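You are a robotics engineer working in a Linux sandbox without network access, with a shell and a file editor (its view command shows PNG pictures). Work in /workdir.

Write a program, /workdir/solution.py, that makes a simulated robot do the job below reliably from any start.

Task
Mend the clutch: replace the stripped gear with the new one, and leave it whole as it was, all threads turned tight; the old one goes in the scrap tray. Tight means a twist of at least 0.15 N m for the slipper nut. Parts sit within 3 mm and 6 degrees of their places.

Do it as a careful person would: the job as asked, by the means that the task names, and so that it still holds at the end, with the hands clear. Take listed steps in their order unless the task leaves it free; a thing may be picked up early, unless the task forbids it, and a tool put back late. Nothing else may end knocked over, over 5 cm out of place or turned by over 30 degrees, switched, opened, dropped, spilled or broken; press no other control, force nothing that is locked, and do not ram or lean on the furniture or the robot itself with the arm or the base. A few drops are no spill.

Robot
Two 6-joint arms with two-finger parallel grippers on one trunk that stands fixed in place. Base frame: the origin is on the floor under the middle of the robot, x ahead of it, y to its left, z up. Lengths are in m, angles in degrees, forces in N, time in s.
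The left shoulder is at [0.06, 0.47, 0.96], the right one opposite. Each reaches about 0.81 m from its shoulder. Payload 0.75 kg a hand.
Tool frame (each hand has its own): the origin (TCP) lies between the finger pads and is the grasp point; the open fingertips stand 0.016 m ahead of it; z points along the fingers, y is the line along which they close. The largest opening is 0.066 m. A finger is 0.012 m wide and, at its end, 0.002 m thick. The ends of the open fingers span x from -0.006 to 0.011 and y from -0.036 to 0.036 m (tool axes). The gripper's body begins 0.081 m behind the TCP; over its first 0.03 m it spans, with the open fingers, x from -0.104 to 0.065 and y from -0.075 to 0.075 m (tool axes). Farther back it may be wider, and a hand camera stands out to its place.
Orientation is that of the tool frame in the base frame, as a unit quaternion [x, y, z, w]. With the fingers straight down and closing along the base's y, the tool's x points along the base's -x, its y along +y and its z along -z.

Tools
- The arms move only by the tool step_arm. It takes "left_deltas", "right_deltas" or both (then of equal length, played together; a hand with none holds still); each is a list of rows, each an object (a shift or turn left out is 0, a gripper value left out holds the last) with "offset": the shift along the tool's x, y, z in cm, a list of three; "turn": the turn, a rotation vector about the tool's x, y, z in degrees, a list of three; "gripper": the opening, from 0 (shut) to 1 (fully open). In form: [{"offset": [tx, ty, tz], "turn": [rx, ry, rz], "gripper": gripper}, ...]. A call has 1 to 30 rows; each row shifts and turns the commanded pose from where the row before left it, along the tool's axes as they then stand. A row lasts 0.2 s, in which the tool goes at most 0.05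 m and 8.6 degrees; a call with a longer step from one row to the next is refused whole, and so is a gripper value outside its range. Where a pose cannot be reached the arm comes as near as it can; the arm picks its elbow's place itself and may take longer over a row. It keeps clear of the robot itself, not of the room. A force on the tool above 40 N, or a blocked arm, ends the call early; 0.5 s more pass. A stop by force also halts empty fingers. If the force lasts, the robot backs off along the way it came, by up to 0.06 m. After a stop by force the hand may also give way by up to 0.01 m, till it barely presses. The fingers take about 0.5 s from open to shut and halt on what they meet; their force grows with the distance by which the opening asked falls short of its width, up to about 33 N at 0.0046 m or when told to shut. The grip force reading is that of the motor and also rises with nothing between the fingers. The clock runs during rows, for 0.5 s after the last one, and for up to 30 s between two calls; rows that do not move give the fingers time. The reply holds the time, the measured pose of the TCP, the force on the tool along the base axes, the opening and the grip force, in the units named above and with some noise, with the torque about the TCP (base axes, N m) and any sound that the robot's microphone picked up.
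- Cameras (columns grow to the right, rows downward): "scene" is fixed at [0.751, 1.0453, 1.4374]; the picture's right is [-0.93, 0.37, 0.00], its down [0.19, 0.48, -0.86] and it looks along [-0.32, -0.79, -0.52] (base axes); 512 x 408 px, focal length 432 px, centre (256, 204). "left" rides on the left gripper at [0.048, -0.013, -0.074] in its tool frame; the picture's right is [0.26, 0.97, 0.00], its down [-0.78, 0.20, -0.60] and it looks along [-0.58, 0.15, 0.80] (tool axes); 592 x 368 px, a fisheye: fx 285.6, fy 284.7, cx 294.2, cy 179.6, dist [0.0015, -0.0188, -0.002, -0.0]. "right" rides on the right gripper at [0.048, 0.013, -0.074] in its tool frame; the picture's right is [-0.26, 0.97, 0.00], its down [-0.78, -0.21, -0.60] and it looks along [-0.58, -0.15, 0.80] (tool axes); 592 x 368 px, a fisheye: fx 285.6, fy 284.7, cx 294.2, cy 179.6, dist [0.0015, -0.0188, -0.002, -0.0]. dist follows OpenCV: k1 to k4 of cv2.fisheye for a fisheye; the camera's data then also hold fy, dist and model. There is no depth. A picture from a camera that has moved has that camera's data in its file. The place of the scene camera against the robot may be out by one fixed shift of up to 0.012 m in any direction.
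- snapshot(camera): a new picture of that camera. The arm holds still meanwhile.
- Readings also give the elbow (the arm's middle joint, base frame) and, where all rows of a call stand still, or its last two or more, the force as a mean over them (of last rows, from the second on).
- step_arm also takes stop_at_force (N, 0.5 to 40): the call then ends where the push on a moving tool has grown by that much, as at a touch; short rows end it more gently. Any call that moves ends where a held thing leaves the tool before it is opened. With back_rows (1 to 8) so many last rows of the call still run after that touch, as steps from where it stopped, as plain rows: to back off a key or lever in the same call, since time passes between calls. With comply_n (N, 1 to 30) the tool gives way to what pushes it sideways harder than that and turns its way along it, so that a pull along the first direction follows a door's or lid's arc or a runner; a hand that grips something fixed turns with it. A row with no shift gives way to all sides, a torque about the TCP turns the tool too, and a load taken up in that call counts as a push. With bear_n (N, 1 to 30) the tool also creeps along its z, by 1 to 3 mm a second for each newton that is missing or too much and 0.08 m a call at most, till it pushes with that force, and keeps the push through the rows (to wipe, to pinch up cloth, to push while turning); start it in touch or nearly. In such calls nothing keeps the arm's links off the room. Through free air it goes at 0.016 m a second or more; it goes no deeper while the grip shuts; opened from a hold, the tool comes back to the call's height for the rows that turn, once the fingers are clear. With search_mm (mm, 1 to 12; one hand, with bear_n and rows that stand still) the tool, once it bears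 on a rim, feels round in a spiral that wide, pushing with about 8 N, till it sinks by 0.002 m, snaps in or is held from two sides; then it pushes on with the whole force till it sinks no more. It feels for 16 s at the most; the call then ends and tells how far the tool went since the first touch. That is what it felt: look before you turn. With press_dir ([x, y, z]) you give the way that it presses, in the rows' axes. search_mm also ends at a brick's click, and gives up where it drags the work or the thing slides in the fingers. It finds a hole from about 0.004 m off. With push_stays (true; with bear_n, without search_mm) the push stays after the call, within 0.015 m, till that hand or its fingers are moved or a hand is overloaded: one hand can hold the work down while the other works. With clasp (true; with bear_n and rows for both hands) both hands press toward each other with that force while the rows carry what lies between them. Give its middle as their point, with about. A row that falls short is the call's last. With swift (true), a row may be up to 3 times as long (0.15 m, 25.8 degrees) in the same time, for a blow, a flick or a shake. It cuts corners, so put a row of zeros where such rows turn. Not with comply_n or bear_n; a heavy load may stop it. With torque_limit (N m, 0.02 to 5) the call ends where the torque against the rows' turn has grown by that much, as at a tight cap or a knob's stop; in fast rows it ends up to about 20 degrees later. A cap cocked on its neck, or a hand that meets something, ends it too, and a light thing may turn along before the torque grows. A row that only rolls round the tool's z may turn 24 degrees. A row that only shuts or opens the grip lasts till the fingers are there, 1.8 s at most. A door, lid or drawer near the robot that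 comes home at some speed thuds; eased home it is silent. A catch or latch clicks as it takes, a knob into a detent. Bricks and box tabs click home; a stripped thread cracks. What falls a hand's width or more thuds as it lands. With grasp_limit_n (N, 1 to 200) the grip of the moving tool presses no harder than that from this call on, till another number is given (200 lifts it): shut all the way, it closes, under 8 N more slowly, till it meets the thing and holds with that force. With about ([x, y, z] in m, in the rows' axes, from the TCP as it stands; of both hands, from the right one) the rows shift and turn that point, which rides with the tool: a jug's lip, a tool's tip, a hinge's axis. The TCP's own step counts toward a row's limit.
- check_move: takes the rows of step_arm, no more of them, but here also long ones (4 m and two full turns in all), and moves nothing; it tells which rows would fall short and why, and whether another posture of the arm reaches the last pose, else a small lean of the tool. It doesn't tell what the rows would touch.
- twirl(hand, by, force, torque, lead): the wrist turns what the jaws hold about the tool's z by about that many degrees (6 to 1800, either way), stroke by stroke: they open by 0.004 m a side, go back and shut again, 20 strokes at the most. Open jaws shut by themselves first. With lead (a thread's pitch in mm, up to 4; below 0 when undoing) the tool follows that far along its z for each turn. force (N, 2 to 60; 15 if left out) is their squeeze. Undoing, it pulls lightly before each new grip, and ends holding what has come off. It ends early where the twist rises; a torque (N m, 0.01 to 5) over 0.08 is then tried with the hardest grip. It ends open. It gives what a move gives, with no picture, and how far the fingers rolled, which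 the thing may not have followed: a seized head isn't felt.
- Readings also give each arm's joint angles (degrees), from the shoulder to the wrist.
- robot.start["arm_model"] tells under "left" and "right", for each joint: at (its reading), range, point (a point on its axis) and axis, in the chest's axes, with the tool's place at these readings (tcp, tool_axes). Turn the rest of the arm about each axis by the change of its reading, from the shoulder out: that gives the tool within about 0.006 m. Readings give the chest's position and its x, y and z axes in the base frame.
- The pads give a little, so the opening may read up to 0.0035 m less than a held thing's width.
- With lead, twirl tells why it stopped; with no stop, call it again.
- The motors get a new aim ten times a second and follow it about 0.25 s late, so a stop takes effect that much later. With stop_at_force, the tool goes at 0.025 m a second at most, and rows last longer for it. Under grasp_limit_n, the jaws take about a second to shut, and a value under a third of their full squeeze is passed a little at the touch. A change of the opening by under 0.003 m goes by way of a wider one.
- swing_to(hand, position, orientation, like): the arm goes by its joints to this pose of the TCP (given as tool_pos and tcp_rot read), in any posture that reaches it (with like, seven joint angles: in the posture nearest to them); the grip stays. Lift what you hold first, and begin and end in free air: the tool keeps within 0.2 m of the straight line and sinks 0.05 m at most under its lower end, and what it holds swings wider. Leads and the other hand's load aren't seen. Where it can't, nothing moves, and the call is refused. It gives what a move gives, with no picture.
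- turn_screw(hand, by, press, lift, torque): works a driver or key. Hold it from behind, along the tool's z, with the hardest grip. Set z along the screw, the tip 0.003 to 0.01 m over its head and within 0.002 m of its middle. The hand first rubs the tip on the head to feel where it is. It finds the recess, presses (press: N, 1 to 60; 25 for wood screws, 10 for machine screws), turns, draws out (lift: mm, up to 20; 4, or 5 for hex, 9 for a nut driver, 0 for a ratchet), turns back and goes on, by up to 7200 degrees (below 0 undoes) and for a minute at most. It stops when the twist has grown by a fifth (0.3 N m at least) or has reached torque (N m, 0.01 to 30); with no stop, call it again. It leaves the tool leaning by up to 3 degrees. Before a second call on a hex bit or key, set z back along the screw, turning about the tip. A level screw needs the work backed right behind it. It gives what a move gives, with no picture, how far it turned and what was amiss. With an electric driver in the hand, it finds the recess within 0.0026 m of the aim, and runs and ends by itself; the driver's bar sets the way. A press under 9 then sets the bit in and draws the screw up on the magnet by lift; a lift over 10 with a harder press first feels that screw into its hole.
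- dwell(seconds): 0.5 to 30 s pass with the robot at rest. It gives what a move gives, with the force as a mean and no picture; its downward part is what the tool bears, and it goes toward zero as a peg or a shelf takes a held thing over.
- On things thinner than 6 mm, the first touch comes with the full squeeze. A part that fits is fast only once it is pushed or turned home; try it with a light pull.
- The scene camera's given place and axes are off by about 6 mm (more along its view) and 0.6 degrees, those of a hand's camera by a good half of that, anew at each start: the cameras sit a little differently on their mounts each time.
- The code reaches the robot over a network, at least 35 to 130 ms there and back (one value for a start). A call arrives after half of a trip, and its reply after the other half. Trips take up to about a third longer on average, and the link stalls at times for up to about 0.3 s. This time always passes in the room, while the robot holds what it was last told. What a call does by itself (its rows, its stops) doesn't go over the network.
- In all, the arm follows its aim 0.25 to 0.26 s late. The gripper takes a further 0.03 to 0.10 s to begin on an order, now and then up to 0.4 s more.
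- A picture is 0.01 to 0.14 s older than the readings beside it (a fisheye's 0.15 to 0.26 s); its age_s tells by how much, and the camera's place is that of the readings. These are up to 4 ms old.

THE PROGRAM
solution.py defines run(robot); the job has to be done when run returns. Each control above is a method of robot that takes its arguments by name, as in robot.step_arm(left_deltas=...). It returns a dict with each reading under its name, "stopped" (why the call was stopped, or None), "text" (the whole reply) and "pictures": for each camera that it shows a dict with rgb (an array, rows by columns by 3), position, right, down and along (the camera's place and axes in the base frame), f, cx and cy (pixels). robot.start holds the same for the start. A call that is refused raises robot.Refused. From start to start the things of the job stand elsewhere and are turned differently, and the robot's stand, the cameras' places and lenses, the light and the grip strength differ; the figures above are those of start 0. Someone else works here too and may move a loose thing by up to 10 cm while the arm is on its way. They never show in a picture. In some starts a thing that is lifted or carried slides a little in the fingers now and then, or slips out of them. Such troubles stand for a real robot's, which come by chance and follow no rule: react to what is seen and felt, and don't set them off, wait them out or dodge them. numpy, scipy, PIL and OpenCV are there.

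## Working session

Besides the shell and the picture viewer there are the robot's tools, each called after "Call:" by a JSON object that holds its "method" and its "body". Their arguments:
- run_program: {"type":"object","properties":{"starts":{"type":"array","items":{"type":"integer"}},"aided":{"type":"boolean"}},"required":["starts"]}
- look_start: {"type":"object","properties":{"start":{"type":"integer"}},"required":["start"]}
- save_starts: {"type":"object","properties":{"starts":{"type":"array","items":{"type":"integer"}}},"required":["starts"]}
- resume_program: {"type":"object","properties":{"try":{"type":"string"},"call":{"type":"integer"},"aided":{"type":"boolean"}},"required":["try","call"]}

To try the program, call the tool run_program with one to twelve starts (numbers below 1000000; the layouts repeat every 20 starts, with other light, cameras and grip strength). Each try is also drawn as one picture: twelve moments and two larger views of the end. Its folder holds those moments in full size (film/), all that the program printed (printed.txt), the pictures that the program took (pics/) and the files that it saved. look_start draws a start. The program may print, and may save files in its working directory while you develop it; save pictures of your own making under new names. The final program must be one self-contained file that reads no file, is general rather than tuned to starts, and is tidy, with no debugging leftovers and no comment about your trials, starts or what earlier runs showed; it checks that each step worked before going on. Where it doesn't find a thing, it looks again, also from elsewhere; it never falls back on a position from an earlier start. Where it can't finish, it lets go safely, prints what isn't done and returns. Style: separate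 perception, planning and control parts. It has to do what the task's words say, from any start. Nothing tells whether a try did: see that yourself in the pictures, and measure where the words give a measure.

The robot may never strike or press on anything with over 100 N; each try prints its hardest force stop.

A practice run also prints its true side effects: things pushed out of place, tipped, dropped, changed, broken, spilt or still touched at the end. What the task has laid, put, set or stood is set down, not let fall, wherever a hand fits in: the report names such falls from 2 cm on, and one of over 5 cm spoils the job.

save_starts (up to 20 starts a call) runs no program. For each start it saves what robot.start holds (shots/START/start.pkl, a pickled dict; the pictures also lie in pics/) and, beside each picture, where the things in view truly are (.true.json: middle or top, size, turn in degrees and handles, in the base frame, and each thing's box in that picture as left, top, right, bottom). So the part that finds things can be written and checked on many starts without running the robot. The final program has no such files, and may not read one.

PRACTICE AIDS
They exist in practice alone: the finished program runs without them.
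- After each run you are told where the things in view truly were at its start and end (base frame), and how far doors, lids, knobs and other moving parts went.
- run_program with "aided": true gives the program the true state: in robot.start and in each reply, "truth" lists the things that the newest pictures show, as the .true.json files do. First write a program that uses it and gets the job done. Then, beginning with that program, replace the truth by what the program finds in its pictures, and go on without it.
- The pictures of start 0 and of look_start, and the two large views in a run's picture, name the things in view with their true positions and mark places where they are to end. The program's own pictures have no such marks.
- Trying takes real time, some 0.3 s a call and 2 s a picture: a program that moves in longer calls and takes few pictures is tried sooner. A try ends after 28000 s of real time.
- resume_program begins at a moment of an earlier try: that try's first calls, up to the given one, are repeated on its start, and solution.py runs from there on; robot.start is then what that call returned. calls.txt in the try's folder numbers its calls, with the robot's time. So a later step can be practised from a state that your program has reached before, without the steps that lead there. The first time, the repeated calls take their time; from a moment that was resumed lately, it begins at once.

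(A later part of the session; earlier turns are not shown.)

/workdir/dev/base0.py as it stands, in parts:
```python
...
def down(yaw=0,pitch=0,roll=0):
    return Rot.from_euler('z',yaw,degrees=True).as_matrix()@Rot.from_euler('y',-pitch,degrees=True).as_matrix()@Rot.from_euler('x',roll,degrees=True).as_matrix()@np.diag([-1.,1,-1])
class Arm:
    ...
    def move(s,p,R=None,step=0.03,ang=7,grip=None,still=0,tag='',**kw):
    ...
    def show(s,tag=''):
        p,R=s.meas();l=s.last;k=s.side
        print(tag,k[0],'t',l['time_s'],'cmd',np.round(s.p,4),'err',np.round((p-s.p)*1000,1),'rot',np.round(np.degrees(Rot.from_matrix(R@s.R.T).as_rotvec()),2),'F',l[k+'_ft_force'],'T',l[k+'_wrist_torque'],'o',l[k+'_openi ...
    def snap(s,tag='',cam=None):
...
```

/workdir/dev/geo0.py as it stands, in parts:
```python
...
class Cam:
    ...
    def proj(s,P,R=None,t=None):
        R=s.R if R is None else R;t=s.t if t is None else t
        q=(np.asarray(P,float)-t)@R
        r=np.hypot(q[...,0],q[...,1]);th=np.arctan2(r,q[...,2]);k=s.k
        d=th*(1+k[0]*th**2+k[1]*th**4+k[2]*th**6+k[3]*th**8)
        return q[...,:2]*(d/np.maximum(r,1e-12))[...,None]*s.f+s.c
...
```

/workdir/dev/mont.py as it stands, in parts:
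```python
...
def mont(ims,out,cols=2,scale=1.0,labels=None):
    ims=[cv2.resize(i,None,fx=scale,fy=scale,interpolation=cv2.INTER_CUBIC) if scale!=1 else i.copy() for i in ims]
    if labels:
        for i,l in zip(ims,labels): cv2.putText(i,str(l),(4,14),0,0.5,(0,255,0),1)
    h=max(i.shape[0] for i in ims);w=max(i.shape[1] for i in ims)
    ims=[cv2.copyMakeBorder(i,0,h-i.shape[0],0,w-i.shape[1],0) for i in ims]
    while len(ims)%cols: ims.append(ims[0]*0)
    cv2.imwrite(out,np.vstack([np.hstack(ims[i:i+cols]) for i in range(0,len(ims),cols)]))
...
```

View /tmp/a.png

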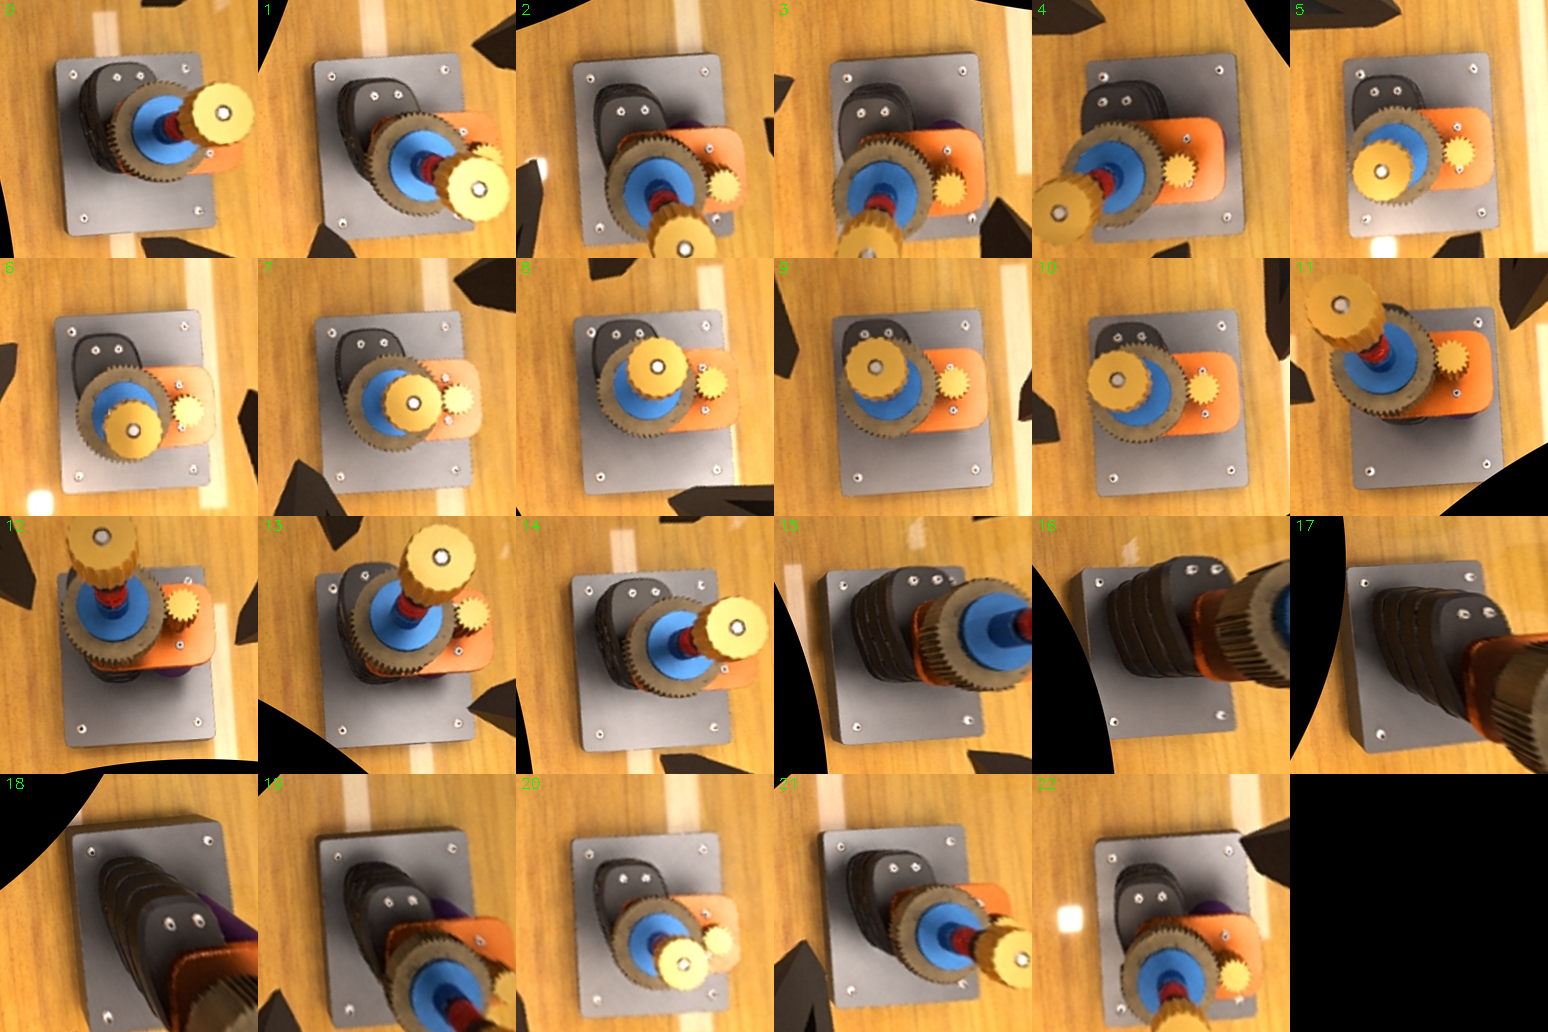

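```bash
cd /workdir; cat > dev/ba0.py <<'E'
import sys;sys.path.insert(0,'dev')
from geo0 import *;from mont import mont
np.set_printoptions(precision=2,suppress=True,linewidth=200)
L=pickle.load(open('runs/003_start0/log.pkl','rb'))
C=[Cam(l[2]['pictures']['left']) for l in L if l[0]=='v']
O=np.array([0.318,0.16,0.85])
# hand picks in the montage: id -> (x,y)
H={0:{0:(73,75),1:(186,70),2:(84,218),3:(198,211),4:(117,77),5:(140,75),7:(210,154),8:(223,113)},
1:{0:(330,76),1:(444,70),2:(343,223),4:(374,96),5:(398,94),6:(463,131),8:(479,189)},
2:{0:(590,78),1:(705,72),2:(600,227),3:(717,219),4:(621,112),5:(645,110),6:(703,148),8:(684,249)},
3:{0:(848,78),1:(963,72),3:(972,221),4:(859,114),5:(884,113),6:(940,152)},
4:{0:(1103,76),1:(1219,70),3:(1227,217),4:(1102,102),5:(1126,101),6:(1186,139),8:(1059,213)},
5:{0:(1361,75),1:(1473,69),2:(1366,218),3:(1481,213),4:(1374,92),5:(1397,90),6:(1457,127),7:(1459,173),8:(1381,171)},
6:{0:(72,331),1:(184,326),2:(79,475),4:(95,350),5:(118,349),6:(179,384),7:(181,430),8:(133,430)},
7:{0:(332,332),1:(445,327),2:(341,476),3:(455,469),4:(361,344),5:(384,342),6:(446,377),7:(449,423),8:(413,403)},
9:{0:(849,333),1:(964,326),2:(859,477),3:(976,470),4:(865,335),5:(889,332),7:(953,411),8:(876,367)},
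10:{0:(1105,330),1:(1219,324),2:(1115,478),3:(1230,471),4:(1117,337),5:(1141,335),7:(1205,414),8:(1117,380)},
12:{1:(188,581),2:(82,729),3:(197,722),7:(179,645),8:(102,537)},
13:{0:(333,588),2:(342,730),3:(457,723),7:(454,645),8:(442,557)},
14:{0:(588,591),1:(701,585),2:(600,734),3:(714,726),4:(632,593),5:(656,591),7:(724,669),8:(737,627)},
15:{0:(843,586),2:(856,727),3:(967,720),4:(913,580),5:(937,579)},
16:{0:(1099,583),2:(1113,722),3:(1221,715),4:(1191,569),5:(1217,569)},
18:{0:(92,851),1:(208,841),4:(170,925),5:(197,922)},
19:{0:(337,856),1:(452,848),4:(389,902),5:(413,901),6:(480,940)},
20:{0:(590,855),1:(703,849),2:(598,1000),3:(712,994),4:(623,878),5:(646,877),6:(707,912),8:(684,964)},
21:{0:(838,848),1:(949,842),2:(852,990),3:(965,983),4:(893,868),5:(915,867),8:(1022,960)},
22:{0:(1113,857),1:(1229,852),2:(1120,1007),4:(1137,899),5:(1162,897),6:(1225,936)}}
def dark(c,uv,s=1.0):
    g=c.rgb[...,2].astype(np.float32)
    r=cv2.GaussianBlur(g,(0,0),1.6*s)-cv2.GaussianBlur(g,(0,0),0.9*s)
    x,y=np.round(uv).astype(int)
    w=r[y-3:y+4,x-3:x+4];w=cv2.resize(w,None,fx=10,fy=10,interpolation=cv2.INTER_CUBIC)[10:-10,10:-10]
    j,i=np.unravel_index(w.argmax(),w.shape)
    return np.array([x-3+(i+10.5)/10-0.5,y-3+(j+10.5)/10-0.5])
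obs=[]
for v,h in H.items():
    for k,(x,y) in h.items():
        x-=258*(v%6);y-=258*(v//6)
        uv=C[v].proj(O+[-0.09+x*0.0007,0.09-y*0.0007,0.008])
        if k<8 and v not in(16,18): uv=dark(C[v],uv)
        obs.append((v,k,uv))
V=sorted(H)
P0=np.array([[-30,50,12],[50,50,12],[-30,-50,12],[50,-50,12],[-6,38,50],[6,38,50],[32,12,58],[32,-12,58],[0,0,113]])*1e-3
def res(x,lens=True):
    P=P0+x[:27].reshape(-1,3)*1e-3;r=[]
    for v,k,uv in obs:
        d=x[31+V.index(v)*6:][:6];c=C[v]
        p=c.proj(P[k]+O,Rot.from_rotvec(d[:3],degrees=True).as_matrix()@c.R,c.t+d[3:]*1e-3)
        m=(p-c.c)/c.f
        p=(p-c.c)*(1+x[27]/100+x[30]/100*(m@m))+c.c+x[28:30]
        r+=list((p-uv)/0.3)
    r+=list(x[[0,1,3,4,6,7,9,10]]/0.05)+list((x[[5,8,11]]-x[2])/0.05)+[x[26]/0.1]+list(x[27:31]/5)
    return np.array(r)
s=least_squares(res,np.zeros(31+6*len(V)),loss='soft_l1')
print(np.sqrt(np.mean(s.fun**2))*0.3);print((P0*1e3+s.x[:27].reshape(-1,3)));print('lens',s.x[27:31],np.sqrt(np.diag(np.linalg.inv(s.jac.T@s.jac)))[27:31])
LL=[l for l in L if l[0]=='v']
for i,v in enumerate(V): print(v,s.x[31+i*6:][:6],LL[v][3]['left_joint angles'])
pickle.dump((V,s.x),open('/tmp/ba0.pkl','wb'))
E
time python3 dev/ba0.py
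```

```text
1.2948860335256136
[[-30.    50.    17.27]
 [ 49.99  50.    17.27]
 [-30.   -49.98  17.27]
 [ 50.01 -50.02  17.27]
 [-13.75  35.33  51.94]
 [ -0.13  36.03  52.99]
 [ 36.18  12.72  53.96]
 [ 32.87 -14.17  56.26]
 [  0.15  -1.48 113.  ]]
lens [-3.22 -4.35 -8.04 -1.74] [2.83 3.75 7.24 2.19]
0 [ 2.5   0.05 -3.57  5.21  2.23 -6.47] [56.8, 6.0, 0.0, 91.5, -0.2, 83.1, 56.9]
1 [ 3.77  0.13 -3.7   6.73 -0.18 -2.47] [54.1, 1.3, 0.0, 97.3, -0.4, 82.0, 14.0]
2 [ 4.56  0.18 -3.87  8.39 -2.74  0.51] [48.8, 0.6, 0.0, 98.1, -0.6, 81.7, -31.0]
3 [ 2.29  1.87 -4.39 16.92  2.96 -3.7 ] [44.6, 3.6, 0.0, 93.8, -0.5, 82.8, -75.6]
4 [ 4.65 -1.13 -3.99  4.43 -8.34 -0.55] [43.6, 9.9, 0.0, 85.5, -0.4, 85.0, -116.4]
5 [ 5.4  -2.03 -3.08  4.55 -9.11  1.84] [57.8, 4.2, 0.0, 94.0, -20.5, 78.4, -99.1]
6 [ 5.57 -0.32 -2.69  6.32 -9.03 -3.9 ] [57.7, 14.7, 0.0, 79.3, -14.4, 101.0, -44.4]
7 [ 3.2   1.03 -3.3   5.28 -1.62 -2.24] [50.9, 20.6, 0.0, 70.1, 3.1, 109.2, 10.4]
9 [ 2.21 -2.67 -4.71 -6.5  -3.61 -9.45] [42.1, 5.1, 0.0, 92.7, 17.2, 72.5, 117.8]
10 [ 2.92 -2.73 -3.93 -3.52 -6.09 -6.82] [45.0, 0.5, 0.0, 98.2, 8.8, 63.8, 151.9]
12 [ 3.94 -1.75 -4.35 -3.21 -6.69 -5.52] [52.6, 15.8, 0.0, 82.7, -0.3, 82.0, 132.8]
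13 [ 2.34 -1.07 -4.01 -1.1   1.29 -6.08] [54.7, 12.3, 0.0, 88.1, -0.6, 80.2, 94.9]
14 [ 2.64  0.07 -3.26  4.85  1.48 -5.32] [56.8, 6.5, 0.0, 90.9, -0.5, 83.4, 57.2]
15 [ 3.15 -0.49 -3.65  7.81  2.26 -0.87] [71.7, 0.1, 0.0, 110.6, -26.8, 64.6, 81.9]
16 [ 2.92 -1.12 -3.66  7.9   2.86  2.88] [79.5, 0.8, 0.0, 119.5, -47.1, 60.7, 103.7]
18 [ 1.16 -0.15 -5.48  5.61  9.68 -0.12] [44.6, -19.6, 0.0, 138.1, 18.2, 29.1, -29.2]
19 [ 5.5  -2.2  -3.68  4.08 -7.25 -9.81] [48.4, -21.5, 0.0, 118.0, 2.9, 69.4, -12.5]
20 [ 4.68 -0.15 -4.67  7.57 -5.4  -6.66] [53.4, 3.3, 0.0, 75.8, -1.6, 111.0, -7.3]
21 [ 4.76 -1.97 -4.41  5.86  2.25 -1.01] [71.6, -4.4, 0.0, 101.0, -19.9, 88.3, 12.6]
22 [  0.96  -0.58  -4.93   3.38   7.26 -12.72] [33.0, 1.2, 0.0, 91.1, 17.4, 97.0, -26.5]
real	0m29.145s
user	0m33.490s
sys	0m0.192s
```

```bash
cd /workdir; sed -i "s/^s=least_squares.*/s=least_squares(res,np.zeros(31+6*len(V)),method='lm')/" dev/ba0.py; cat >> dev/ba0.py <<'E'
T=[]
for n,(v,k,uv) in enumerate(obs[:64]):
    im=cv2.getRectSubPix(C[v].rgb,(17,17),tuple(np.round(uv)))[...,::-1]
    im=cv2.resize(im,None,fx=6,fy=6,interpolation=cv2.INTER_NEAREST)
    d=(uv-np.round(uv)+8.5)*6
    cv2.circle(im,tuple(d.astype(int)),1,(0,255,0),-1)
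    cv2.circle(im,tuple((d+s.fun[2*n:2*n+2]*0.3*6).astype(int)),1,(255,0,255),-1)
    T.append(im)
mont(T,'/tmp/a.png',16)
E
export OMP_NUM_THREADS=1; time python3 dev/ba0.py
```

```text
1.166477246829153
[[-29.97  50.    16.79]
 [ 49.96  50.02  16.77]
 [-30.   -49.98  16.77]
 [ 50.02 -50.04  16.81]
 [-14.55  35.46  50.23]
 [ -0.49  36.24  51.6 ]
 [ 35.83  11.91  51.79]
 [ 33.44 -14.71  54.64]
 [ -0.94  -2.27 113.  ]]
lens [  1.07  11.72 -16.19   6.23] [1.68 2.83 3.78 1.94]
0 [ 5.    2.02 -1.74 -3.05 -0.95  1.88] [56.8, 6.0, 0.0, 91.5, -0.2, 83.1, 56.9]
1 [ 7.17 -0.32 -1.93 -2.19  1.63  7.38] [54.1, 1.3, 0.0, 97.3, -0.4, 82.0, 14.0]
2 [ 7.34 -2.28 -1.94  3.    2.81 12.07] [48.8, 0.6, 0.0, 98.1, -0.6, 81.7, -31.0]
3 [ 4.22 -1.52 -3.05 19.38  6.12 11.66] [44.6, 3.6, 0.0, 93.8, -0.5, 82.8, -75.6]
4 [ 3.5  -4.64 -2.29  8.66 -5.89 11.71] [43.6, 9.9, 0.0, 85.5, -0.4, 85.0, -116.4]
5 [ 3.86 -5.63 -2.01  4.12 -8.21 15.56] [57.8, 4.2, 0.0, 94.0, -20.5, 78.4, -99.1]
6 [ 7.89 -3.81 -1.97  3.33 -9.75  7.6 ] [57.7, 14.7, 0.0, 79.3, -14.4, 101.0, -44.4]
7 [ 7.31  0.3  -2.26 -0.87 -4.47  9.05] [50.9, 20.6, 0.0, 70.1, 3.1, 109.2, 10.4]
9 [ 0.42  0.3  -3.65 -6.51 -7.59  3.38] [42.1, 5.1, 0.0, 92.7, 17.2, 72.5, 117.8]
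10 [-0.03 -1.6  -3.13 -4.53 -9.95  5.46] [45.0, 0.5, 0.0, 98.2, 8.8, 63.8, 151.9]
12 [  2.29   0.46  -2.65  -5.23 -15.45   2.7 ] [52.6, 15.8, 0.0, 82.7, -0.3, 82.0, 132.8]
13 [ 3.01  1.44 -3.05 -9.   -6.16  2.11] [54.7, 12.3, 0.0, 88.1, -0.6, 80.2, 94.9]
14 [ 5.12  1.6  -1.37 -5.76 -1.9   4.56] [56.8, 6.5, 0.0, 90.9, -0.5, 83.4, 57.2]
15 [ 5.42  0.75 -0.99 -4.95 -2.08  1.07] [71.7, 0.1, 0.0, 110.6, -26.8, 64.6, 81.9]
16 [ 4.56  0.37 -0.6  -5.28 -1.2   2.16] [79.5, 0.8, 0.0, 119.5, -47.1, 60.7, 103.7]
18 [ 6.07 -0.21 -1.83 -0.97  9.84  4.38] [44.6, -19.6, 0.0, 138.1, 18.2, 29.1, -29.2]
19 [ 8.06 -2.36 -2.05  0.21  1.93 -1.7 ] [48.4, -21.5, 0.0, 118.0, 2.9, 69.4, -12.5]
20 [ 7.91 -1.   -2.38  0.49 -3.32 11.5 ] [53.4, 3.3, 0.0, 75.8, -1.6, 111.0, -7.3]
21 [ 7.68 -3.26 -1.25 -5.45  1.82 10.  ] [71.6, -4.4, 0.0, 101.0, -19.9, 88.3, 12.6]
22 [ 5.97 -0.25 -3.89  5.18  7.37  2.51] [33.0, 1.2, 0.0, 91.1, 17.4, 97.0, -26.5]
real	0m15.811s
user	0m15.574s
sys	0m0.180s
```

View /tmp/a.png

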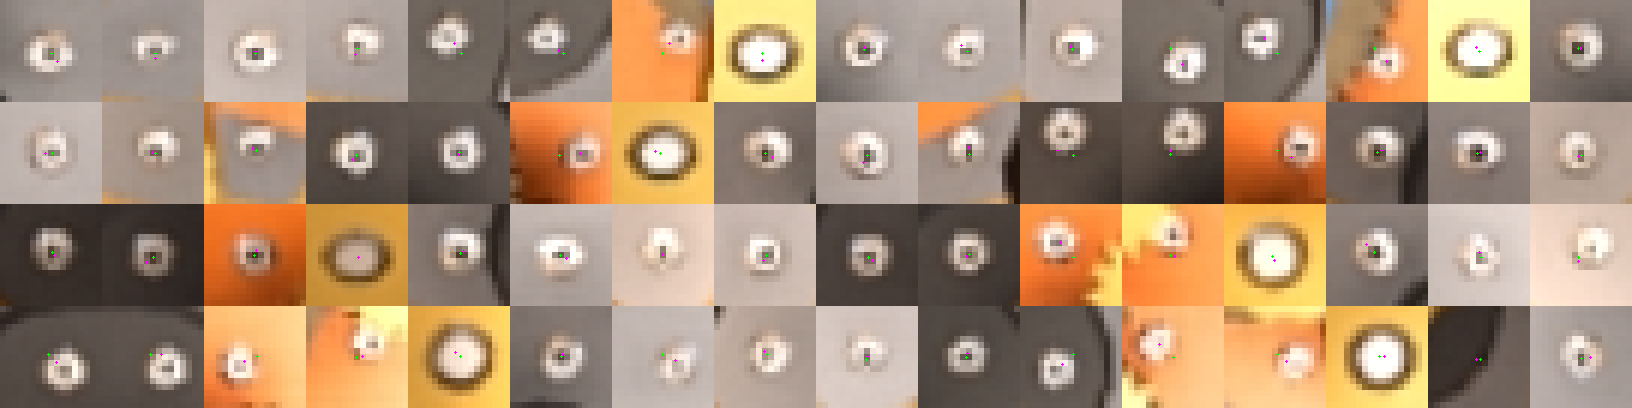

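```bash
cd /workdir; python3 - <<'E'
s=open('dev/ba0.py').read()
a=s.index('def dark');b=s.index('obs=[]')
s=s[:a]+'''def dark(c,uv,k):
    g=c.rgb.astype(np.float32).mean(-1)
    o=np.arange(-3,3.01,0.125);X,Y=np.meshgrid(o+uv[0],o+uv[1]);X=X.astype(np.float32);Y=Y.astype(np.float32)
    at=lambda dx,dy,g=g:cv2.remap(g,X+np.float32(dx),Y+np.float32(dy),cv2.INTER_CUBIC)
    A=np.arange(12)*np.pi/6
    ring=np.sort([at(2*np.cos(a),2*np.sin(a)) for a in A],0)
    r=ring[:6].mean(0)-at(0,0)
    j,i=np.unravel_index(r.argmax(),r.shape)
    w=np.clip((ring[:6].mean(0)[j,i]+at(0,0)[j,i])/2-at(0,0),0,None)*(np.hypot(X-X[j,i],Y-Y[j,i])<1.5)
    return np.array([(w*X).sum(),(w*Y).sum()])/w.sum()
'''+s[b:]
s=s.replace("if k<8 and v not in(16,18): uv=dark(C[v],uv)","if (v,k) in [(9,0),(10,0)]: continue\n        if k<8: uv=dark(C[v],uv,k)")
s=s.replace("method='lm')","method='lm');s=least_squares(res,s.x,loss='cauchy',max_nfev=20)")
open('dev/ba0.py','w').write(s)
E
export OMP_NUM_THREADS=1; time python3 dev/ba0.py
```

```text
0.6711449559894984
[[-30.01  50.    14.99]
 [ 50.    50.    14.99]
 [-30.   -50.    14.99]
 [ 50.   -50.    14.99]
 [-13.96  36.1   48.69]
 [  0.04  36.13  48.71]
 [ 35.07  12.38  51.67]
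 [ 35.12 -12.78  52.04]
 [  0.02  -0.3  113.  ]]
lens [1.97 0.62 0.47 0.77] [2.24 3.31 4.2  1.77]
0 [ 2.97 -1.1  -3.5  -2.39  3.55  5.83] [56.8, 6.0, 0.0, 91.5, -0.2, 83.1, 56.9]
1 [ 3.23 -1.29 -3.47  1.46  5.25  7.78] [54.1, 1.3, 0.0, 97.3, -0.4, 82.0, 14.0]
2 [ 3.06 -1.12 -3.48  6.04  5.08 10.09] [48.8, 0.6, 0.0, 98.1, -0.6, 81.7, -31.0]
3 [ 2.66 -0.88 -3.49  9.12  1.76 10.86] [44.6, 3.6, 0.0, 93.8, -0.5, 82.8, -75.6]
4 [ 2.62 -1.01 -3.38  8.06 -3.17  9.7 ] [43.6, 9.9, 0.0, 85.5, -0.4, 85.0, -116.4]
5 [ 3.19 -1.36 -3.05  5.72 -5.1  12.8 ] [57.8, 4.2, 0.0, 94.0, -20.5, 78.4, -99.1]
6 [ 3.03 -0.91 -2.93  5.65 -1.85 13.07] [57.7, 14.7, 0.0, 79.3, -14.4, 101.0, -44.4]
7 [ 2.63 -0.55 -3.16  2.75  1.3  10.25] [50.9, 20.6, 0.0, 70.1, 3.1, 109.2, 10.4]
9 [ 2.46 -1.15 -3.75 -3.81 -2.65  3.94] [42.1, 5.1, 0.0, 92.7, 17.2, 72.5, 117.8]
10 [ 2.73 -1.12 -3.72 -1.27 -4.88  5.44] [45.0, 0.5, 0.0, 98.2, 8.8, 63.8, 151.9]
12 [ 2.6  -0.68 -3.42 -2.42 -4.87  4.51] [52.6, 15.8, 0.0, 82.7, -0.3, 82.0, 132.8]
13 [ 2.99 -0.96 -3.51 -4.56 -1.01  3.99] [54.7, 12.3, 0.0, 88.1, -0.6, 80.2, 94.9]
14 [ 3.11 -1.03 -3.33 -1.96  2.83  5.74] [56.8, 6.5, 0.0, 90.9, -0.5, 83.4, 57.2]
15 [ 3.34 -1.68 -3.09 -2.8   3.43  4.25] [71.7, 0.1, 0.0, 110.6, -26.8, 64.6, 81.9]
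16 [ 3.15 -1.77 -2.8  -2.33  2.84  4.32] [79.5, 0.8, 0.0, 119.5, -47.1, 60.7, 103.7]
18 [ 3.56 -1.82 -3.88  0.85  8.31  1.73] [44.6, -19.6, 0.0, 138.1, 18.2, 29.1, -29.2]
19 [ 2.62 -1.91 -3.33  3.15 11.77  3.83] [48.4, -21.5, 0.0, 118.0, 2.9, 69.4, -12.5]
20 [ 4.27 -2.01 -3.02 -1.93 -1.67 14.14] [53.4, 3.3, 0.0, 75.8, -1.6, 111.0, -7.3]
21 [ 2.29 -3.9  -2.17 -9.31  6.98  9.17] [71.6, -4.4, 0.0, 101.0, -19.9, 88.3, 12.6]
22 [ 2.43 -0.72 -3.53  5.94  7.54  7.06] [33.0, 1.2, 0.0, 91.1, 17.4, 97.0, -26.5]
real	0m13.885s
user	0m13.770s
sys	0m0.072s
```

```bash
cd /workdir; cat >> dev/geo0.py <<'E'
def rotv(v): return cv2.Rodrigues(np.asarray(v,float))[0]
class Kin:
    def __init__(s,start,side):
        m=start['arm_model'][side];I=[0,1,3,4,5,6];s.I=I
        ch=np.array([0,0,0.96])
        s.at=np.array(m['at'])[I];s.pt=np.array(m['point'])[I]+ch;s.ax=np.array(m['axis'])[I];s.ax/=np.linalg.norm(s.ax,axis=1)[:,None]
        s.tcp=np.array(m['tcp'])+ch;s.R=Rot.from_matrix(np.array(m['tool_axes']).T).as_matrix()
    def fk(s,q,full=False):
        R=np.eye(3);t=np.zeros(3);A=[];P=[]
        for a,p,d in zip(s.ax,s.pt,np.radians(q-s.at)):
            A.append(R@a);P.append(R@p+t)
            r=rotv(a*d);t=R@(p-r@p)+t;R=R@r
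        return (R@s.tcp+t,R@s.R,np.array(P),np.array(A)) if full else (R@s.tcp+t,R@s.R)
E
python3 - <<'E'
s=open('dev/ba0.py').read()
s=s[:s.index('P0=np')]+'''
LL=[l for l in L if l[0]=='v']
K=Kin(L[0][2],'left')
P0=np.array([[-30,50,15],[50,50,15],[-30,-50,15],[50,-50,15],[-14,36,48.7],[0,36,48.7],[35,12.5,52],[35,-12.5,52],[0,0,113]])*1e-3
Q={v:np.array(LL[v][3]['left_joint angles'])[K.I] for v in V}
OB={v:([k for w,k,_ in obs if w==v],np.array([uv for w,k,uv in obs if w==v])) for v in V}
def res(x,sag):
    P=P0+x[:27].reshape(-1,3)*1e-3;r=[]
    for v in V:
        c=C[v];p0,R0,Pj,Aj=K.fk(Q[v],True)
        M=[(Pj[1]+Pj[2])/2,(Pj[2]+Pj[4])/2,(Pj[4]+p0)/2];m=[0.8,0.8,0.9]
        tau=np.array([sum(np.cross(M[i]-Pj[j],[0,0,-9.8*m[i]])@Aj[j] for i in range(3) if i>=[0,0,1,2,2,2][j]) for j in range(6)])
        p1,R1=K.fk(Q[v]+x[31:37]+x[49:55]*tau);D=R1@R0.T
        R=D@c.R@rotv(np.radians(x[37:40]));t=p1+D@(c.t-p0)+R1@x[40:43]*1e-3
        p=c.proj(P[OB[v][0]]@rotv(np.radians(x[43:46])).T+O+x[46:49]*1e-3,R,t)
        m=(p-c.c)/c.f
        p=(p-c.c)*(1+x[27]/100+x[30]/100*(m*m).sum(1))[:,None]+c.c+x[28:30]
        r+=list(((p-OB[v][1])/0.3).ravel())
    r+=list(x[[0,1,3,4,6,7,9,10]]/0.05)+list((x[[5,8,11]]-x[2])/0.05)+[x[26]/0.1]+list(x[27:31]/5)+list(x[31:43]/5)+list(x[43:49]/sag[0])+list(x[49:55]/sag[1])
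    return np.array(r)
for sag in [(1e-3,1e-4),(5,1e-4),(1e-3,1),(5,1)]:
    s=least_squares(res,np.zeros(55),method='lm',args=(sag,));s=least_squares(res,s.x,loss='cauchy',max_nfev=10,args=(sag,))
    n=2*len(obs);print(sag,'mad',np.median(abs(s.fun[:n]))*0.3*1.48,s.cost)
    x=s.x;print('lens',x[27:31],'dq',x[31:37],'mount',x[37:43],'base',x[43:49],'sag',x[49:]);print((P0*1e3+s.x[:27].reshape(-1,3))[3:].ravel())
'''
open('dev/ba1.py','w').write(s)
E
export OMP_NUM_THREADS=1; time python3 dev/ba1.py
```

```text
(0.001, 0.0001) mad 0.42482387649456654 167.44550371354606
lens [1.   0.75 4.11 0.62] dq [ 0.47  0.03 -0.3  -2.48  1.01 -4.15] mount [-0.58  1.26 -0.73  2.04 -0.02 -4.06] base [-0. -0.  0. -0.  0.  0.] sag [ 0. -0.  0. -0.  0. -0.]
[ 49.99 -49.99  15.37 -14.1   36.59  49.16  -0.2   36.62  49.28  34.37  12.87  52.8   34.54 -12.06  52.98  -0.86   1.03 113.6 ]
(5, 0.0001) mad 0.20168042560764773 85.61300709248792
lens [ 0.17  0.34 -0.65  0.1 ] dq [ 0.46 -0.19  0.09 -2.49  1.32 -2.88] mount [ 0.24  0.58 -0.14  1.8   0.82 -4.7 ] base [-0.28 -0.13  0.28 -2.73  3.41  2.01] sag [-0. -0. -0.  0. -0.  0.]
[ 50.   -50.01  15.36 -13.86  35.96  49.27   0.06  36.01  49.27  34.8   12.3   51.95  34.95 -12.72  52.47   0.21  -0.18 113.  ]
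(0.001, 1) mad 0.3029819994001696 116.46681448090183
lens [ 0.93  2.45  5.5  -0.59] dq [ 0.45  1.27  0.15 -2.44  1.28 -1.97] mount [-0.84  0.31  0.93  2.04  1.96 -3.7 ] base [-0. -0.  0. -0.  0. -0.] sag [ 0.   -0.15 -0.22 -0.1   0.48 -0.01]
[ 50.01 -50.    14.38 -13.99  36.17  48.35  -0.05  36.25  48.45  33.96  12.15  51.03  34.78 -12.38  51.55  -0.39   0.58 112.97]
(5, 1) mad 0.18421845451692348 84.570940101394
lens [ 0.17  1.33 -1.35 -0.08] dq [ 0.41  0.06  0.26 -2.48  1.32 -2.48] mount [ 0.4   0.55  0.16  1.75  1.21 -4.12] base [-0.24 -0.05  0.38 -2.34  3.35  0.79] sag [-0.   -0.01 -0.07  0.06  0.16  0.  ]
[ 50.   -50.    15.34 -13.87  35.94  49.29   0.05  36.    49.28  34.81  12.28  51.94  34.93 -12.73  52.62   0.17  -0.2  113.  ]
real	0m57.237s
user	0m56.970s
sys	0m0.112s
```

```bash
cd /workdir; cat >> dev/geo0.py <<'E'
    def jac(s,q):
        p,R,P,A=s.fk(q,True)
        return p,R,np.vstack([np.cross(A,p-P).T,A.T])*np.pi/180
    def ik(s,p,R,q):
        q=np.array(q,float)
        for i in range(30):
            p0,R0,J=s.jac(q);e=np.r_[p-p0,cv2.Rodrigues(R@R0.T)[0].ravel()]
            if abs(e).max()<1e-6:break
            q+=np.clip(np.linalg.solve(J.T@J+1e-10*np.eye(6),J.T@e),-20,20)
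        return q
    def read(s,r,side):
        q=np.array(r[side+'_joint angles'])[s.I];p0,R0,J=s.jac(q)
        e=np.r_[r[side+'_tool_pos']-p0,Rot.from_matrix(Rot.from_quat(r[side+'_tcp_rot']).as_matrix()@R0.T).as_rotvec()]
        w=np.r_[[1/5e-5]*3,[1/7e-4]*3]
        return q+np.linalg.lstsq(np.vstack([J*w[:,None],np.eye(6)/0.04]),np.r_[e*w,np.zeros(6)],rcond=None)[0],e
E
cat dev/base0.py dev/geo0.py > solution.py; cat >> solution.py <<'E'
def run(robot):
    np.set_printoptions(precision=2,suppress=True,linewidth=200)
    T={t['name']:t for t in robot.start['truth']}
    c=np.array(T['slipper nut']['centre'])
    L=Arm(robot,'left');L.show=lambda t:None
    K=Kin(robot.start,'left')
    L.move(c+[0,0,0.14],down(0))
    L.move(c+[0,0,0.06],down(-50))
    q0=K.ik(L.p,L.R,K.read(L.last,'left')[0])
    D=[]
    def go(d,tag='',still=0):
        L.move(*K.fk(q0+d),still=still);q,e=K.read(L.last,'left');D.append((tag,L.last['time_s'],d+0*q0,q-q0,e,L.last['left_ft_force']))
    S=np.array([1,1,-1,1,1,1])
    for d in list(np.arange(0,1.5,0.2))+list(np.arange(1.2,-1.5,-0.2)): go(d*S,'ramp')
    for d in [0,1,1,1,1,0,-1,-1,-1,-1,1,-1,3,-3,0]: go(d*S,'step')
    go(0*S,'wait',15);go(0*S,'wait',15)
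    rng=np.random.default_rng(0);d=np.zeros(6)
    for i in range(80):
        d=D[-1][3]*0.9+rng.uniform(-1.3,1.3,6);go(d,'rnd',1)
    pickle.dump(D,open('fr.pkl','wb'))
E
```

```text
(no output)
```

Call:
{"method": "run_program", "body": {"starts": [0,19], "aided": true}}

```text
start 0: the program ran to its end; ended at 121 s after 121 calls; force stops 0; side effects: none; picture: runs/004_start0/film.png
truly, at the start (base frame, m): new gear middle [0.405, -0.009, 0.854], turned 28.0 degrees; pressure plate middle [0.318, 0.16, 0.925], turned -90.0 degrees; slipper spring middle [0.318, 0.16, 0.938], turned -90.0 degrees; slipper nut middle [0.318, 0.16, 0.958], turned -90.0 degrees; stripped gear middle [0.318, 0.16, 0.915], turned -90.0 degrees; scrap tray top [0.288, -0.122, 0.854], turned -76.0 degrees; steering wheel middle [0.516, 0.306, 1.002], turned to 0.0 degrees (shut 0.0, open 35.0); steering trim knob middle [0.557, 0.318, 1.043], turned to -0.0 degrees (shut -90.0, open 90.0); transmitter power switch middle [0.557, 0.367, 1.042], slid to 0.0 (shut 0.0, open 0.008); radio transmitter middle [0.56, 0.332, 0.966], turned -90.0 degrees; throttle trigger middle [0.56, 0.359, 0.951], turned to -0.0 degrees (shut 0.0, open 24.0); gearbox middle [0.328, 0.16, 0.906], turned -90.0 degrees; yellow-ringed spare front wheel middle [0.51, 0.2, 0.867], turned -90.0 degrees; clutch leaflet middle [0.335, 0.569, 0.983], turned -92.0 degrees; truing lever middle [0.576, 0.053, 1.005], turned to -0.0 degrees (shut 0.0, open 28.0); truer arbor middle [0.583, 0.03, 0.92], turned to -0.0 degrees (shut 0.0, open 360.0)
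truly, at the end (base frame, m): new gear middle [0.405, -0.009, 0.854], turned 28.0 degrees; pressure plate middle [0.318, 0.16, 0.925], turned -90.0 degrees; slipper spring middle [0.318, 0.16, 0.938], turned -90.0 degrees; slipper nut middle [0.318, 0.16, 0.958], turned -90.0 degrees; stripped gear middle [0.318, 0.16, 0.915], turned -90.0 degrees; scrap tray top [0.288, -0.122, 0.854], turned -76.0 degrees; gearbox middle [0.328, 0.16, 0.906], turned -90.0 degrees; yellow-ringed spare front wheel middle [0.51, 0.2, 0.867], turned -90.0 degrees; steering wheel middle [0.516, 0.306, 1.002], turned to 0.0 degrees (shut 0.0, open 35.0); steering trim knob middle [0.557, 0.318, 1.043], turned to -0.0 degrees (shut -90.0, open 90.0); truing lever middle [0.576, 0.053, 1.005], turned to -0.0 degrees (shut 0.0, open 28.0); radio transmitter middle [0.56, 0.332, 0.966], turned -90.0 degrees; throttle trigger middle [0.56, 0.359, 0.951], turned to -0.0 degrees (shut 0.0, open 24.0); truer arbor middle [0.583, 0.03, 0.92], turned to -0.0 degrees (shut 0.0, open 360.0); transmitter power switch middle [0.557, 0.367, 1.042], slid to 0.0 (shut 0.0, open 0.008); scrap tray middle [0.288, -0.122, 0.86], turned -76.0 degrees
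truly, parts that move: steering wheel turns from 0 (shut) to 35 (open) degrees: 0 at the start, 0 to 0 on the way, 0 at the end; steering trim knob turns from -90 (shut) to 90 (open) degrees: -0 at the start, -0 to -0 on the way, -0 at the end; transmitter power switch slides from 0 (shut) to 8 (open) mm: 0 at the start, 0 to 0 on the way, 0 at the end; throttle trigger turns from 0 (shut) to 24 (open) degrees: -0 at the start, -0 to -0 on the way, -0 at the end; truing lever turns from 0 (shut) to 28 (open) degrees: -0 at the start, -0 to -0 on the way, -0 at the end; truer arbor turns from 0 (shut) to 360 (open) degrees: -0 at the start, -0 to -0 on the way, -0 at the end

start 19: the program ran to its end; ended at 117 s after 121 calls; force stops 0; side effects: none; picture: runs/004_start19/film.png
truly, at the start (base frame, m): new gear middle [0.468, 0.036, 0.854], turned -22.0 degrees; pressure plate middle [0.418, 0.16, 0.925], turned -90.0 degrees; slipper nut middle [0.418, 0.16, 0.958], turned -90.0 degrees; stripped gear middle [0.418, 0.16, 0.915], turned -90.0 degrees; scrap tray top [0.471, -0.105, 0.854], turned -160.0 degrees; scrap tray middle [0.471, -0.105, 0.86], turned -160.0 degrees; gearbox middle [0.428, 0.16, 0.906], turned -90.0 degrees; steering wheel middle [0.616, 0.306, 1.002], turned to 0.0 degrees (shut 0.0, open 35.0); steering trim knob middle [0.657, 0.318, 1.043], turned to -0.0 degrees (shut -90.0, open 90.0); transmitter power switch middle [0.657, 0.367, 1.042], slid to 0.0 (shut 0.0, open 0.008); radio transmitter middle [0.66, 0.332, 0.966], turned -90.0 degrees; throttle trigger middle [0.66, 0.359, 0.951], turned to -0.0 degrees (shut 0.0, open 24.0); truing lever middle [0.676, 0.053, 1.005], turned to -0.0 degrees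 (shut 0.0, open 28.0); yellow-ringed spare front wheel middle [0.61, 0.2, 0.867], turned -90.0 degrees; sanding block middle [0.64, -0.165, 0.865], turned 0.0 degrees; truer arbor middle [0.683, 0.03, 0.92], turned to -0.0 degrees (shut 0.0, open 360.0)
truly, at the end (base frame, m): new gear middle [0.468, 0.036, 0.854], turned -22.0 degrees; pressure plate middle [0.418, 0.16, 0.925], turned -90.0 degrees; slipper nut middle [0.418, 0.16, 0.958], turned -90.0 degrees; stripped gear middle [0.418, 0.16, 0.915], turned -90.0 degrees; scrap tray top [0.471, -0.105, 0.854], turned -160.0 degrees; gearbox middle [0.428, 0.16, 0.906], turned -90.0 degrees; yellow-ringed spare front wheel middle [0.61, 0.2, 0.867], turned -90.0 degrees; steering wheel middle [0.616, 0.306, 1.002], turned to 0.0 degrees (shut 0.0, open 35.0); truer switch middle [0.644, 0.104, 0.89], slid to 0.0 (shut 0.0, open 0.012); truing lever middle [0.676, 0.053, 1.005], turned to -0.0 degrees (shut 0.0, open 28.0); steering trim knob middle [0.657, 0.318, 1.043], turned to -0.0 degrees (shut -90.0, open 90.0); radio transmitter middle [0.66, 0.332, 0.966], turned -90.0 degrees; scrap tray middle [0.471, -0.105, 0.86], turned -160.0 degrees; truer arbor middle [0.683, 0.03, 0.92], turned to -0.0 degrees (shut 0.0, open 360.0); throttle trigger middle [0.66, 0.359, 0.951], turned to -0.0 degrees (shut 0.0, open 24.0); transmitter power switch middle [0.657, 0.367, 1.042], slid to 0.0 (shut 0.0, open 0.008)
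truly, parts that move: steering wheel turns from 0 (shut) to 35 (open) degrees: 0 at the start, 0 to 0 on the way, 0 at the end; steering trim knob turns from -90 (shut) to 90 (open) degrees: -0 at the start, -0 to -0 on the way, -0 at the end; transmitter power switch slides from 0 (shut) to 8 (open) mm: 0 at the start, 0 to 0 on the way, 0 at the end; throttle trigger turns from 0 (shut) to 24 (open) degrees: -0 at the start, -0 to -0 on the way, -0 at the end; truing lever turns from 0 (shut) to 28 (open) degrees: -0 at the start, -0 to -0 on the way, -0 at the end; truer arbor turns from 0 (shut) to 360 (open) degrees: -0 at the start, -0 to -0 on the way, -0 at the end; truer switch slides from 0 (shut) to 12 (open) mm: 0 at the start, 0 to 0 on the way, 0 at the end
```

```bash
cd /workdir; cat > /tmp/t.py <<'E'
import sys;sys.path.insert(0,'dev')
from geo0 import *;from mont import mont
np.set_printoptions(precision=2,suppress=True,linewidth=200)
ims=[]
for st in (0,19):
    D=pickle.load(open(f'runs/004_start{st}/fr.pkl','rb'))
    if st==0:
        for d in D[5:8]+D[19:39]: print(d[0],round(d[2][0],2),(d[3]-d[2])*[1,1,-1,1,1,1])
    print(np.mean([d[4] for d in D],0)*1000)
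    for j in range(6):
        im=np.full((290,290,3),255,np.uint8)
        for g in np.arange(-1.5,1.6,0.5):
            u=int(145+g*90);cv2.line(im,(u,0),(u,290),(210,210,210));cv2.line(im,(0,u),(290,u),(210,210,210))
        for a,b in zip(D[:-1],D[1:]):
            cv2.circle(im,(int(145+90*(b[2][j]-a[3][j])),int(145-90*(b[3][j]-a[3][j]))),2,(0,0,255) if b[0]=='rnd' else (255,0,0),-1)
        ims.append(im)
mont(ims,'/tmp/a.png',6)
E
python3 /tmp/t.py
```

```text
ramp 1.0 [-0.32 -0.21 -0.46 -0.48  0.1  -0.23]
ramp 1.2 [-0.09 -0.39 -0.66 -0.69 -0.18 -0.01]
ramp 1.4 [-0.28 -0.32 -0.69 -0.36 -0.12 -0.23]
ramp -1.0 [ 0.45  1.12  0.61 -0.2   0.33  0.29]
ramp -1.2 [ 0.39  1.07  0.49 -0.15  0.22  0.34]
ramp -1.4 [ 0.47  0.86  0.32 -0.33  0.07  0.51]
step 0.0 [-0.04 -0.33 -0.64 -0.71 -0.06 -0.16]
step 1.0 [-0.11 -0.46 -0.77 -0.65 -0.09 -0.24]
step 1.0 [-0.07 -0.34 -0.65 -0.7  -0.08 -0.17]
step 1.0 [-0.1  -0.32 -0.6  -0.67 -0.08 -0.19]
step 1.0 [-0.08 -0.32 -0.58 -0.68 -0.08 -0.18]
step 0.0 [ 0.37  0.69  0.41 -0.19  0.54  0.37]
step -1.0 [ 0.37  0.95  0.36 -0.08 -0.    0.53]
step -1.0 [ 0.35  0.93  0.34 -0.09 -0.02  0.52]
step -1.0 [ 0.35  0.93  0.32 -0.09 -0.02  0.51]
step -1.0 [ 0.32  0.91  0.3  -0.07 -0.01  0.5 ]
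step 1.0 [-0.19 -0.3  -0.36 -0.45  0.1  -0.34]
step -1.0 [ 0.46  0.81  0.43 -0.19  0.49  0.52]
step 3.0 [-0.02 -0.46 -0.88 -0.69 -0.15 -0.07]
step -3.0 [ 0.5   0.9   0.53 -0.13  0.43  0.7 ]
step 0.0 [-0.03 -0.34 -0.57 -0.8   0.05 -0.12]
wait 0.0 [ 0.   -0.27 -0.41 -0.76  0.12 -0.03]
wait 0.0 [ 0.06 -0.22 -0.28 -0.78  0.18  0.04]
[-0.03 -0.03  0.03  0.19  0.27  0.12]
[ 0.09  0.04  0.07 -0.16 -0.36  0.15]
```

View /tmp/a.png

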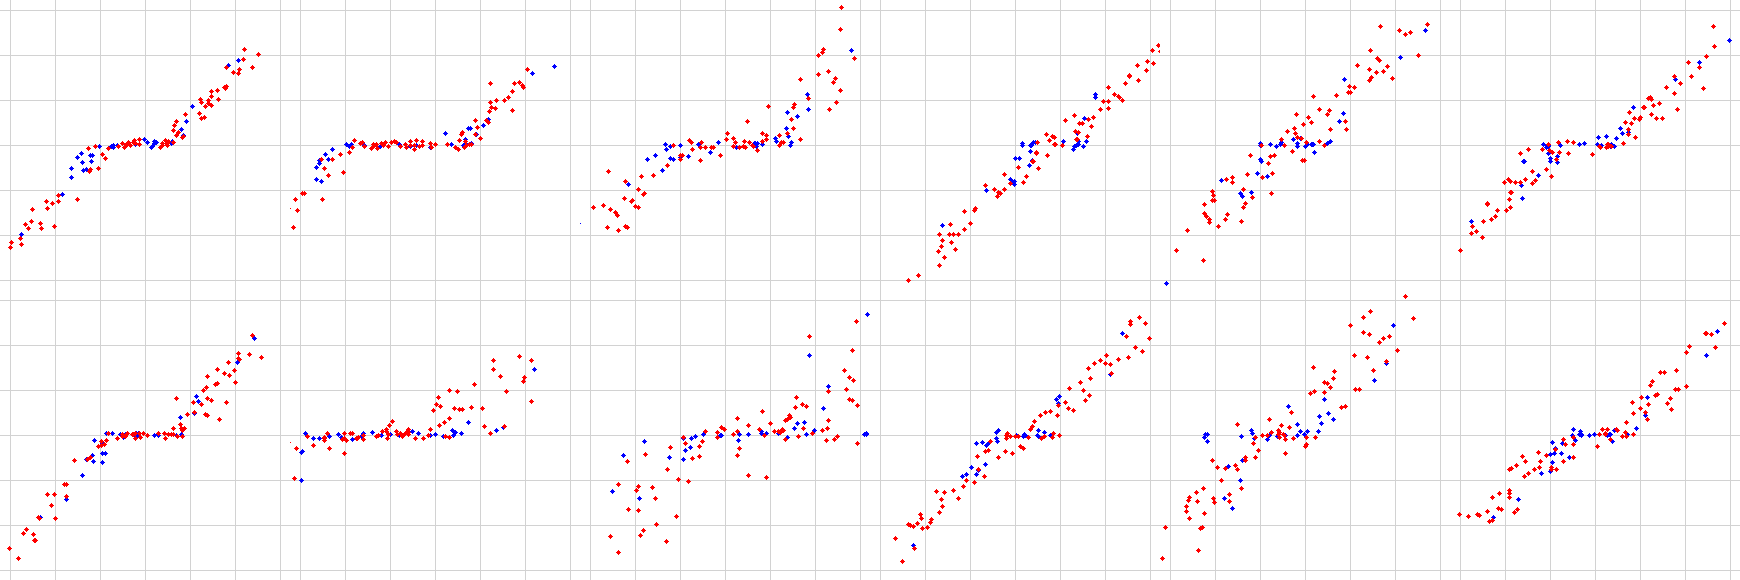

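```bash
cd /workdir; cat dev/base0.py dev/geo0.py > solution.py; cat >> solution.py <<'E'
def run(robot):
    np.set_printoptions(precision=2,suppress=True,linewidth=200)
    T={t['name']:t for t in robot.start['truth']}
    c=np.array(T['slipper nut']['centre'])
    L=Arm(robot,'left');L.show=lambda t:None
    K=Kin(robot.start,'left')
    L.move(c+[0,0,0.14],down(0))
    L.move(c+[0,0,0.06],down(-50))
    q0=K.ik(L.p,L.R,K.read(L.last,'left')[0])
    D=[]
    def go(d,tag='',still=0):
        L.move(*K.fk(q0+d),still=still);q,e=K.read(L.last,'left');D.append((tag,L.last['time_s'],d+0*q0,q-q0,e,L.last['left_ft_force']))
    S=np.array([1,1,-1,1,1,1])
    for d in [2,-2,1,-1,0.7,-0.7,0.5,-0.5,0.3,-0.3,0]: go(d*S,'deg')
    for i in range(8): go(0*S,'zero',8)
    for i in range(12): go(0.01*(i%2)*S,'tiny',8)
    for d in list(np.arange(0,2,0.04))+list(np.arange(2,0,-0.04)): go(d*np.array([1,0,0,1,1,0]),'ramp')
    for d in list(np.arange(0,3,0.1)): go(d*np.array([0,1,0,0,0,0]),'sh')
    pickle.dump(D,open('fr.pkl','wb'))
E
```

```text
(no output)
```

Call:
{"method": "run_program", "body": {"starts": [19], "aided": true}}

```text
start 19: the program ran to its end; ended at 157 s after 163 calls; force stops 0; side effects: none; picture: runs/005_start19/film.png
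truly, at the start (base frame, m): new gear middle [0.468, 0.036, 0.854], turned -22.0 degrees; pressure plate middle [0.418, 0.16, 0.925], turned -90.0 degrees; slipper nut middle [0.418, 0.16, 0.958], turned -90.0 degrees; stripped gear middle [0.418, 0.16, 0.915], turned -90.0 degrees; scrap tray top [0.471, -0.105, 0.854], turned -160.0 degrees; scrap tray middle [0.471, -0.105, 0.86], turned -160.0 degrees; gearbox middle [0.428, 0.16, 0.906], turned -90.0 degrees; steering wheel middle [0.616, 0.306, 1.002], turned to 0.0 degrees (shut 0.0, open 35.0); steering trim knob middle [0.657, 0.318, 1.043], turned to -0.0 degrees (shut -90.0, open 90.0); transmitter power switch middle [0.657, 0.367, 1.042], slid to 0.0 (shut 0.0, open 0.008); radio transmitter middle [0.66, 0.332, 0.966], turned -90.0 degrees; throttle trigger middle [0.66, 0.359, 0.951], turned to -0.0 degrees (shut 0.0, open 24.0); truing lever middle [0.676, 0.053, 1.005], turned to -0.0 degrees (shut 0.0, open 28.0); yellow-ringed spare front wheel middle [0.61, 0.2, 0.867], turned -90.0 degrees; sanding block middle [0.64, -0.165, 0.865], turned 0.0 degrees; truer arbor middle [0.683, 0.03, 0.92], turned to -0.0 degrees (shut 0.0, open 360.0)
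truly, at the end (base frame, m): new gear middle [0.468, 0.036, 0.854], turned -22.0 degrees; pressure plate middle [0.418, 0.16, 0.925], turned -90.0 degrees; slipper nut middle [0.418, 0.16, 0.958], turned -90.0 degrees; stripped gear middle [0.418, 0.16, 0.915], turned -90.0 degrees; scrap tray top [0.471, -0.105, 0.854], turned -160.0 degrees; gearbox middle [0.428, 0.16, 0.906], turned -90.0 degrees; yellow-ringed spare front wheel middle [0.61, 0.2, 0.867], turned -90.0 degrees; steering wheel middle [0.616, 0.306, 1.002], turned to 0.0 degrees (shut 0.0, open 35.0); truer switch middle [0.644, 0.104, 0.89], slid to 0.0 (shut 0.0, open 0.012); truing lever middle [0.676, 0.053, 1.005], turned to -0.0 degrees (shut 0.0, open 28.0); steering trim knob middle [0.657, 0.318, 1.043], turned to -0.0 degrees (shut -90.0, open 90.0); radio transmitter middle [0.66, 0.332, 0.966], turned -90.0 degrees; scrap tray middle [0.471, -0.105, 0.86], turned -160.0 degrees; truer arbor middle [0.683, 0.03, 0.92], turned to -0.0 degrees (shut 0.0, open 360.0); throttle trigger middle [0.66, 0.359, 0.951], turned to -0.0 degrees (shut 0.0, open 24.0); transmitter power switch middle [0.657, 0.367, 1.042], slid to 0.0 (shut 0.0, open 0.008)
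truly, parts that move: steering wheel turns from 0 (shut) to 35 (open) degrees: 0 at the start, 0 to 0 on the way, 0 at the end; steering trim knob turns from -90 (shut) to 90 (open) degrees: -0 at the start, -0 to -0 on the way, -0 at the end; transmitter power switch slides from 0 (shut) to 8 (open) mm: 0 at the start, 0 to 0 on the way, 0 at the end; throttle trigger turns from 0 (shut) to 24 (open) degrees: -0 at the start, -0 to -0 on the way, -0 at the end; truing lever turns from 0 (shut) to 28 (open) degrees: -0 at the start, -0 to -0 on the way, -0 at the end; truer arbor turns from 0 (shut) to 360 (open) degrees: -0 at the start, -0 to -0 on the way, -0 at the end; truer switch slides from 0 (shut) to 12 (open) mm: 0 at the start, 0 to 0 on the way, 0 at the end
```

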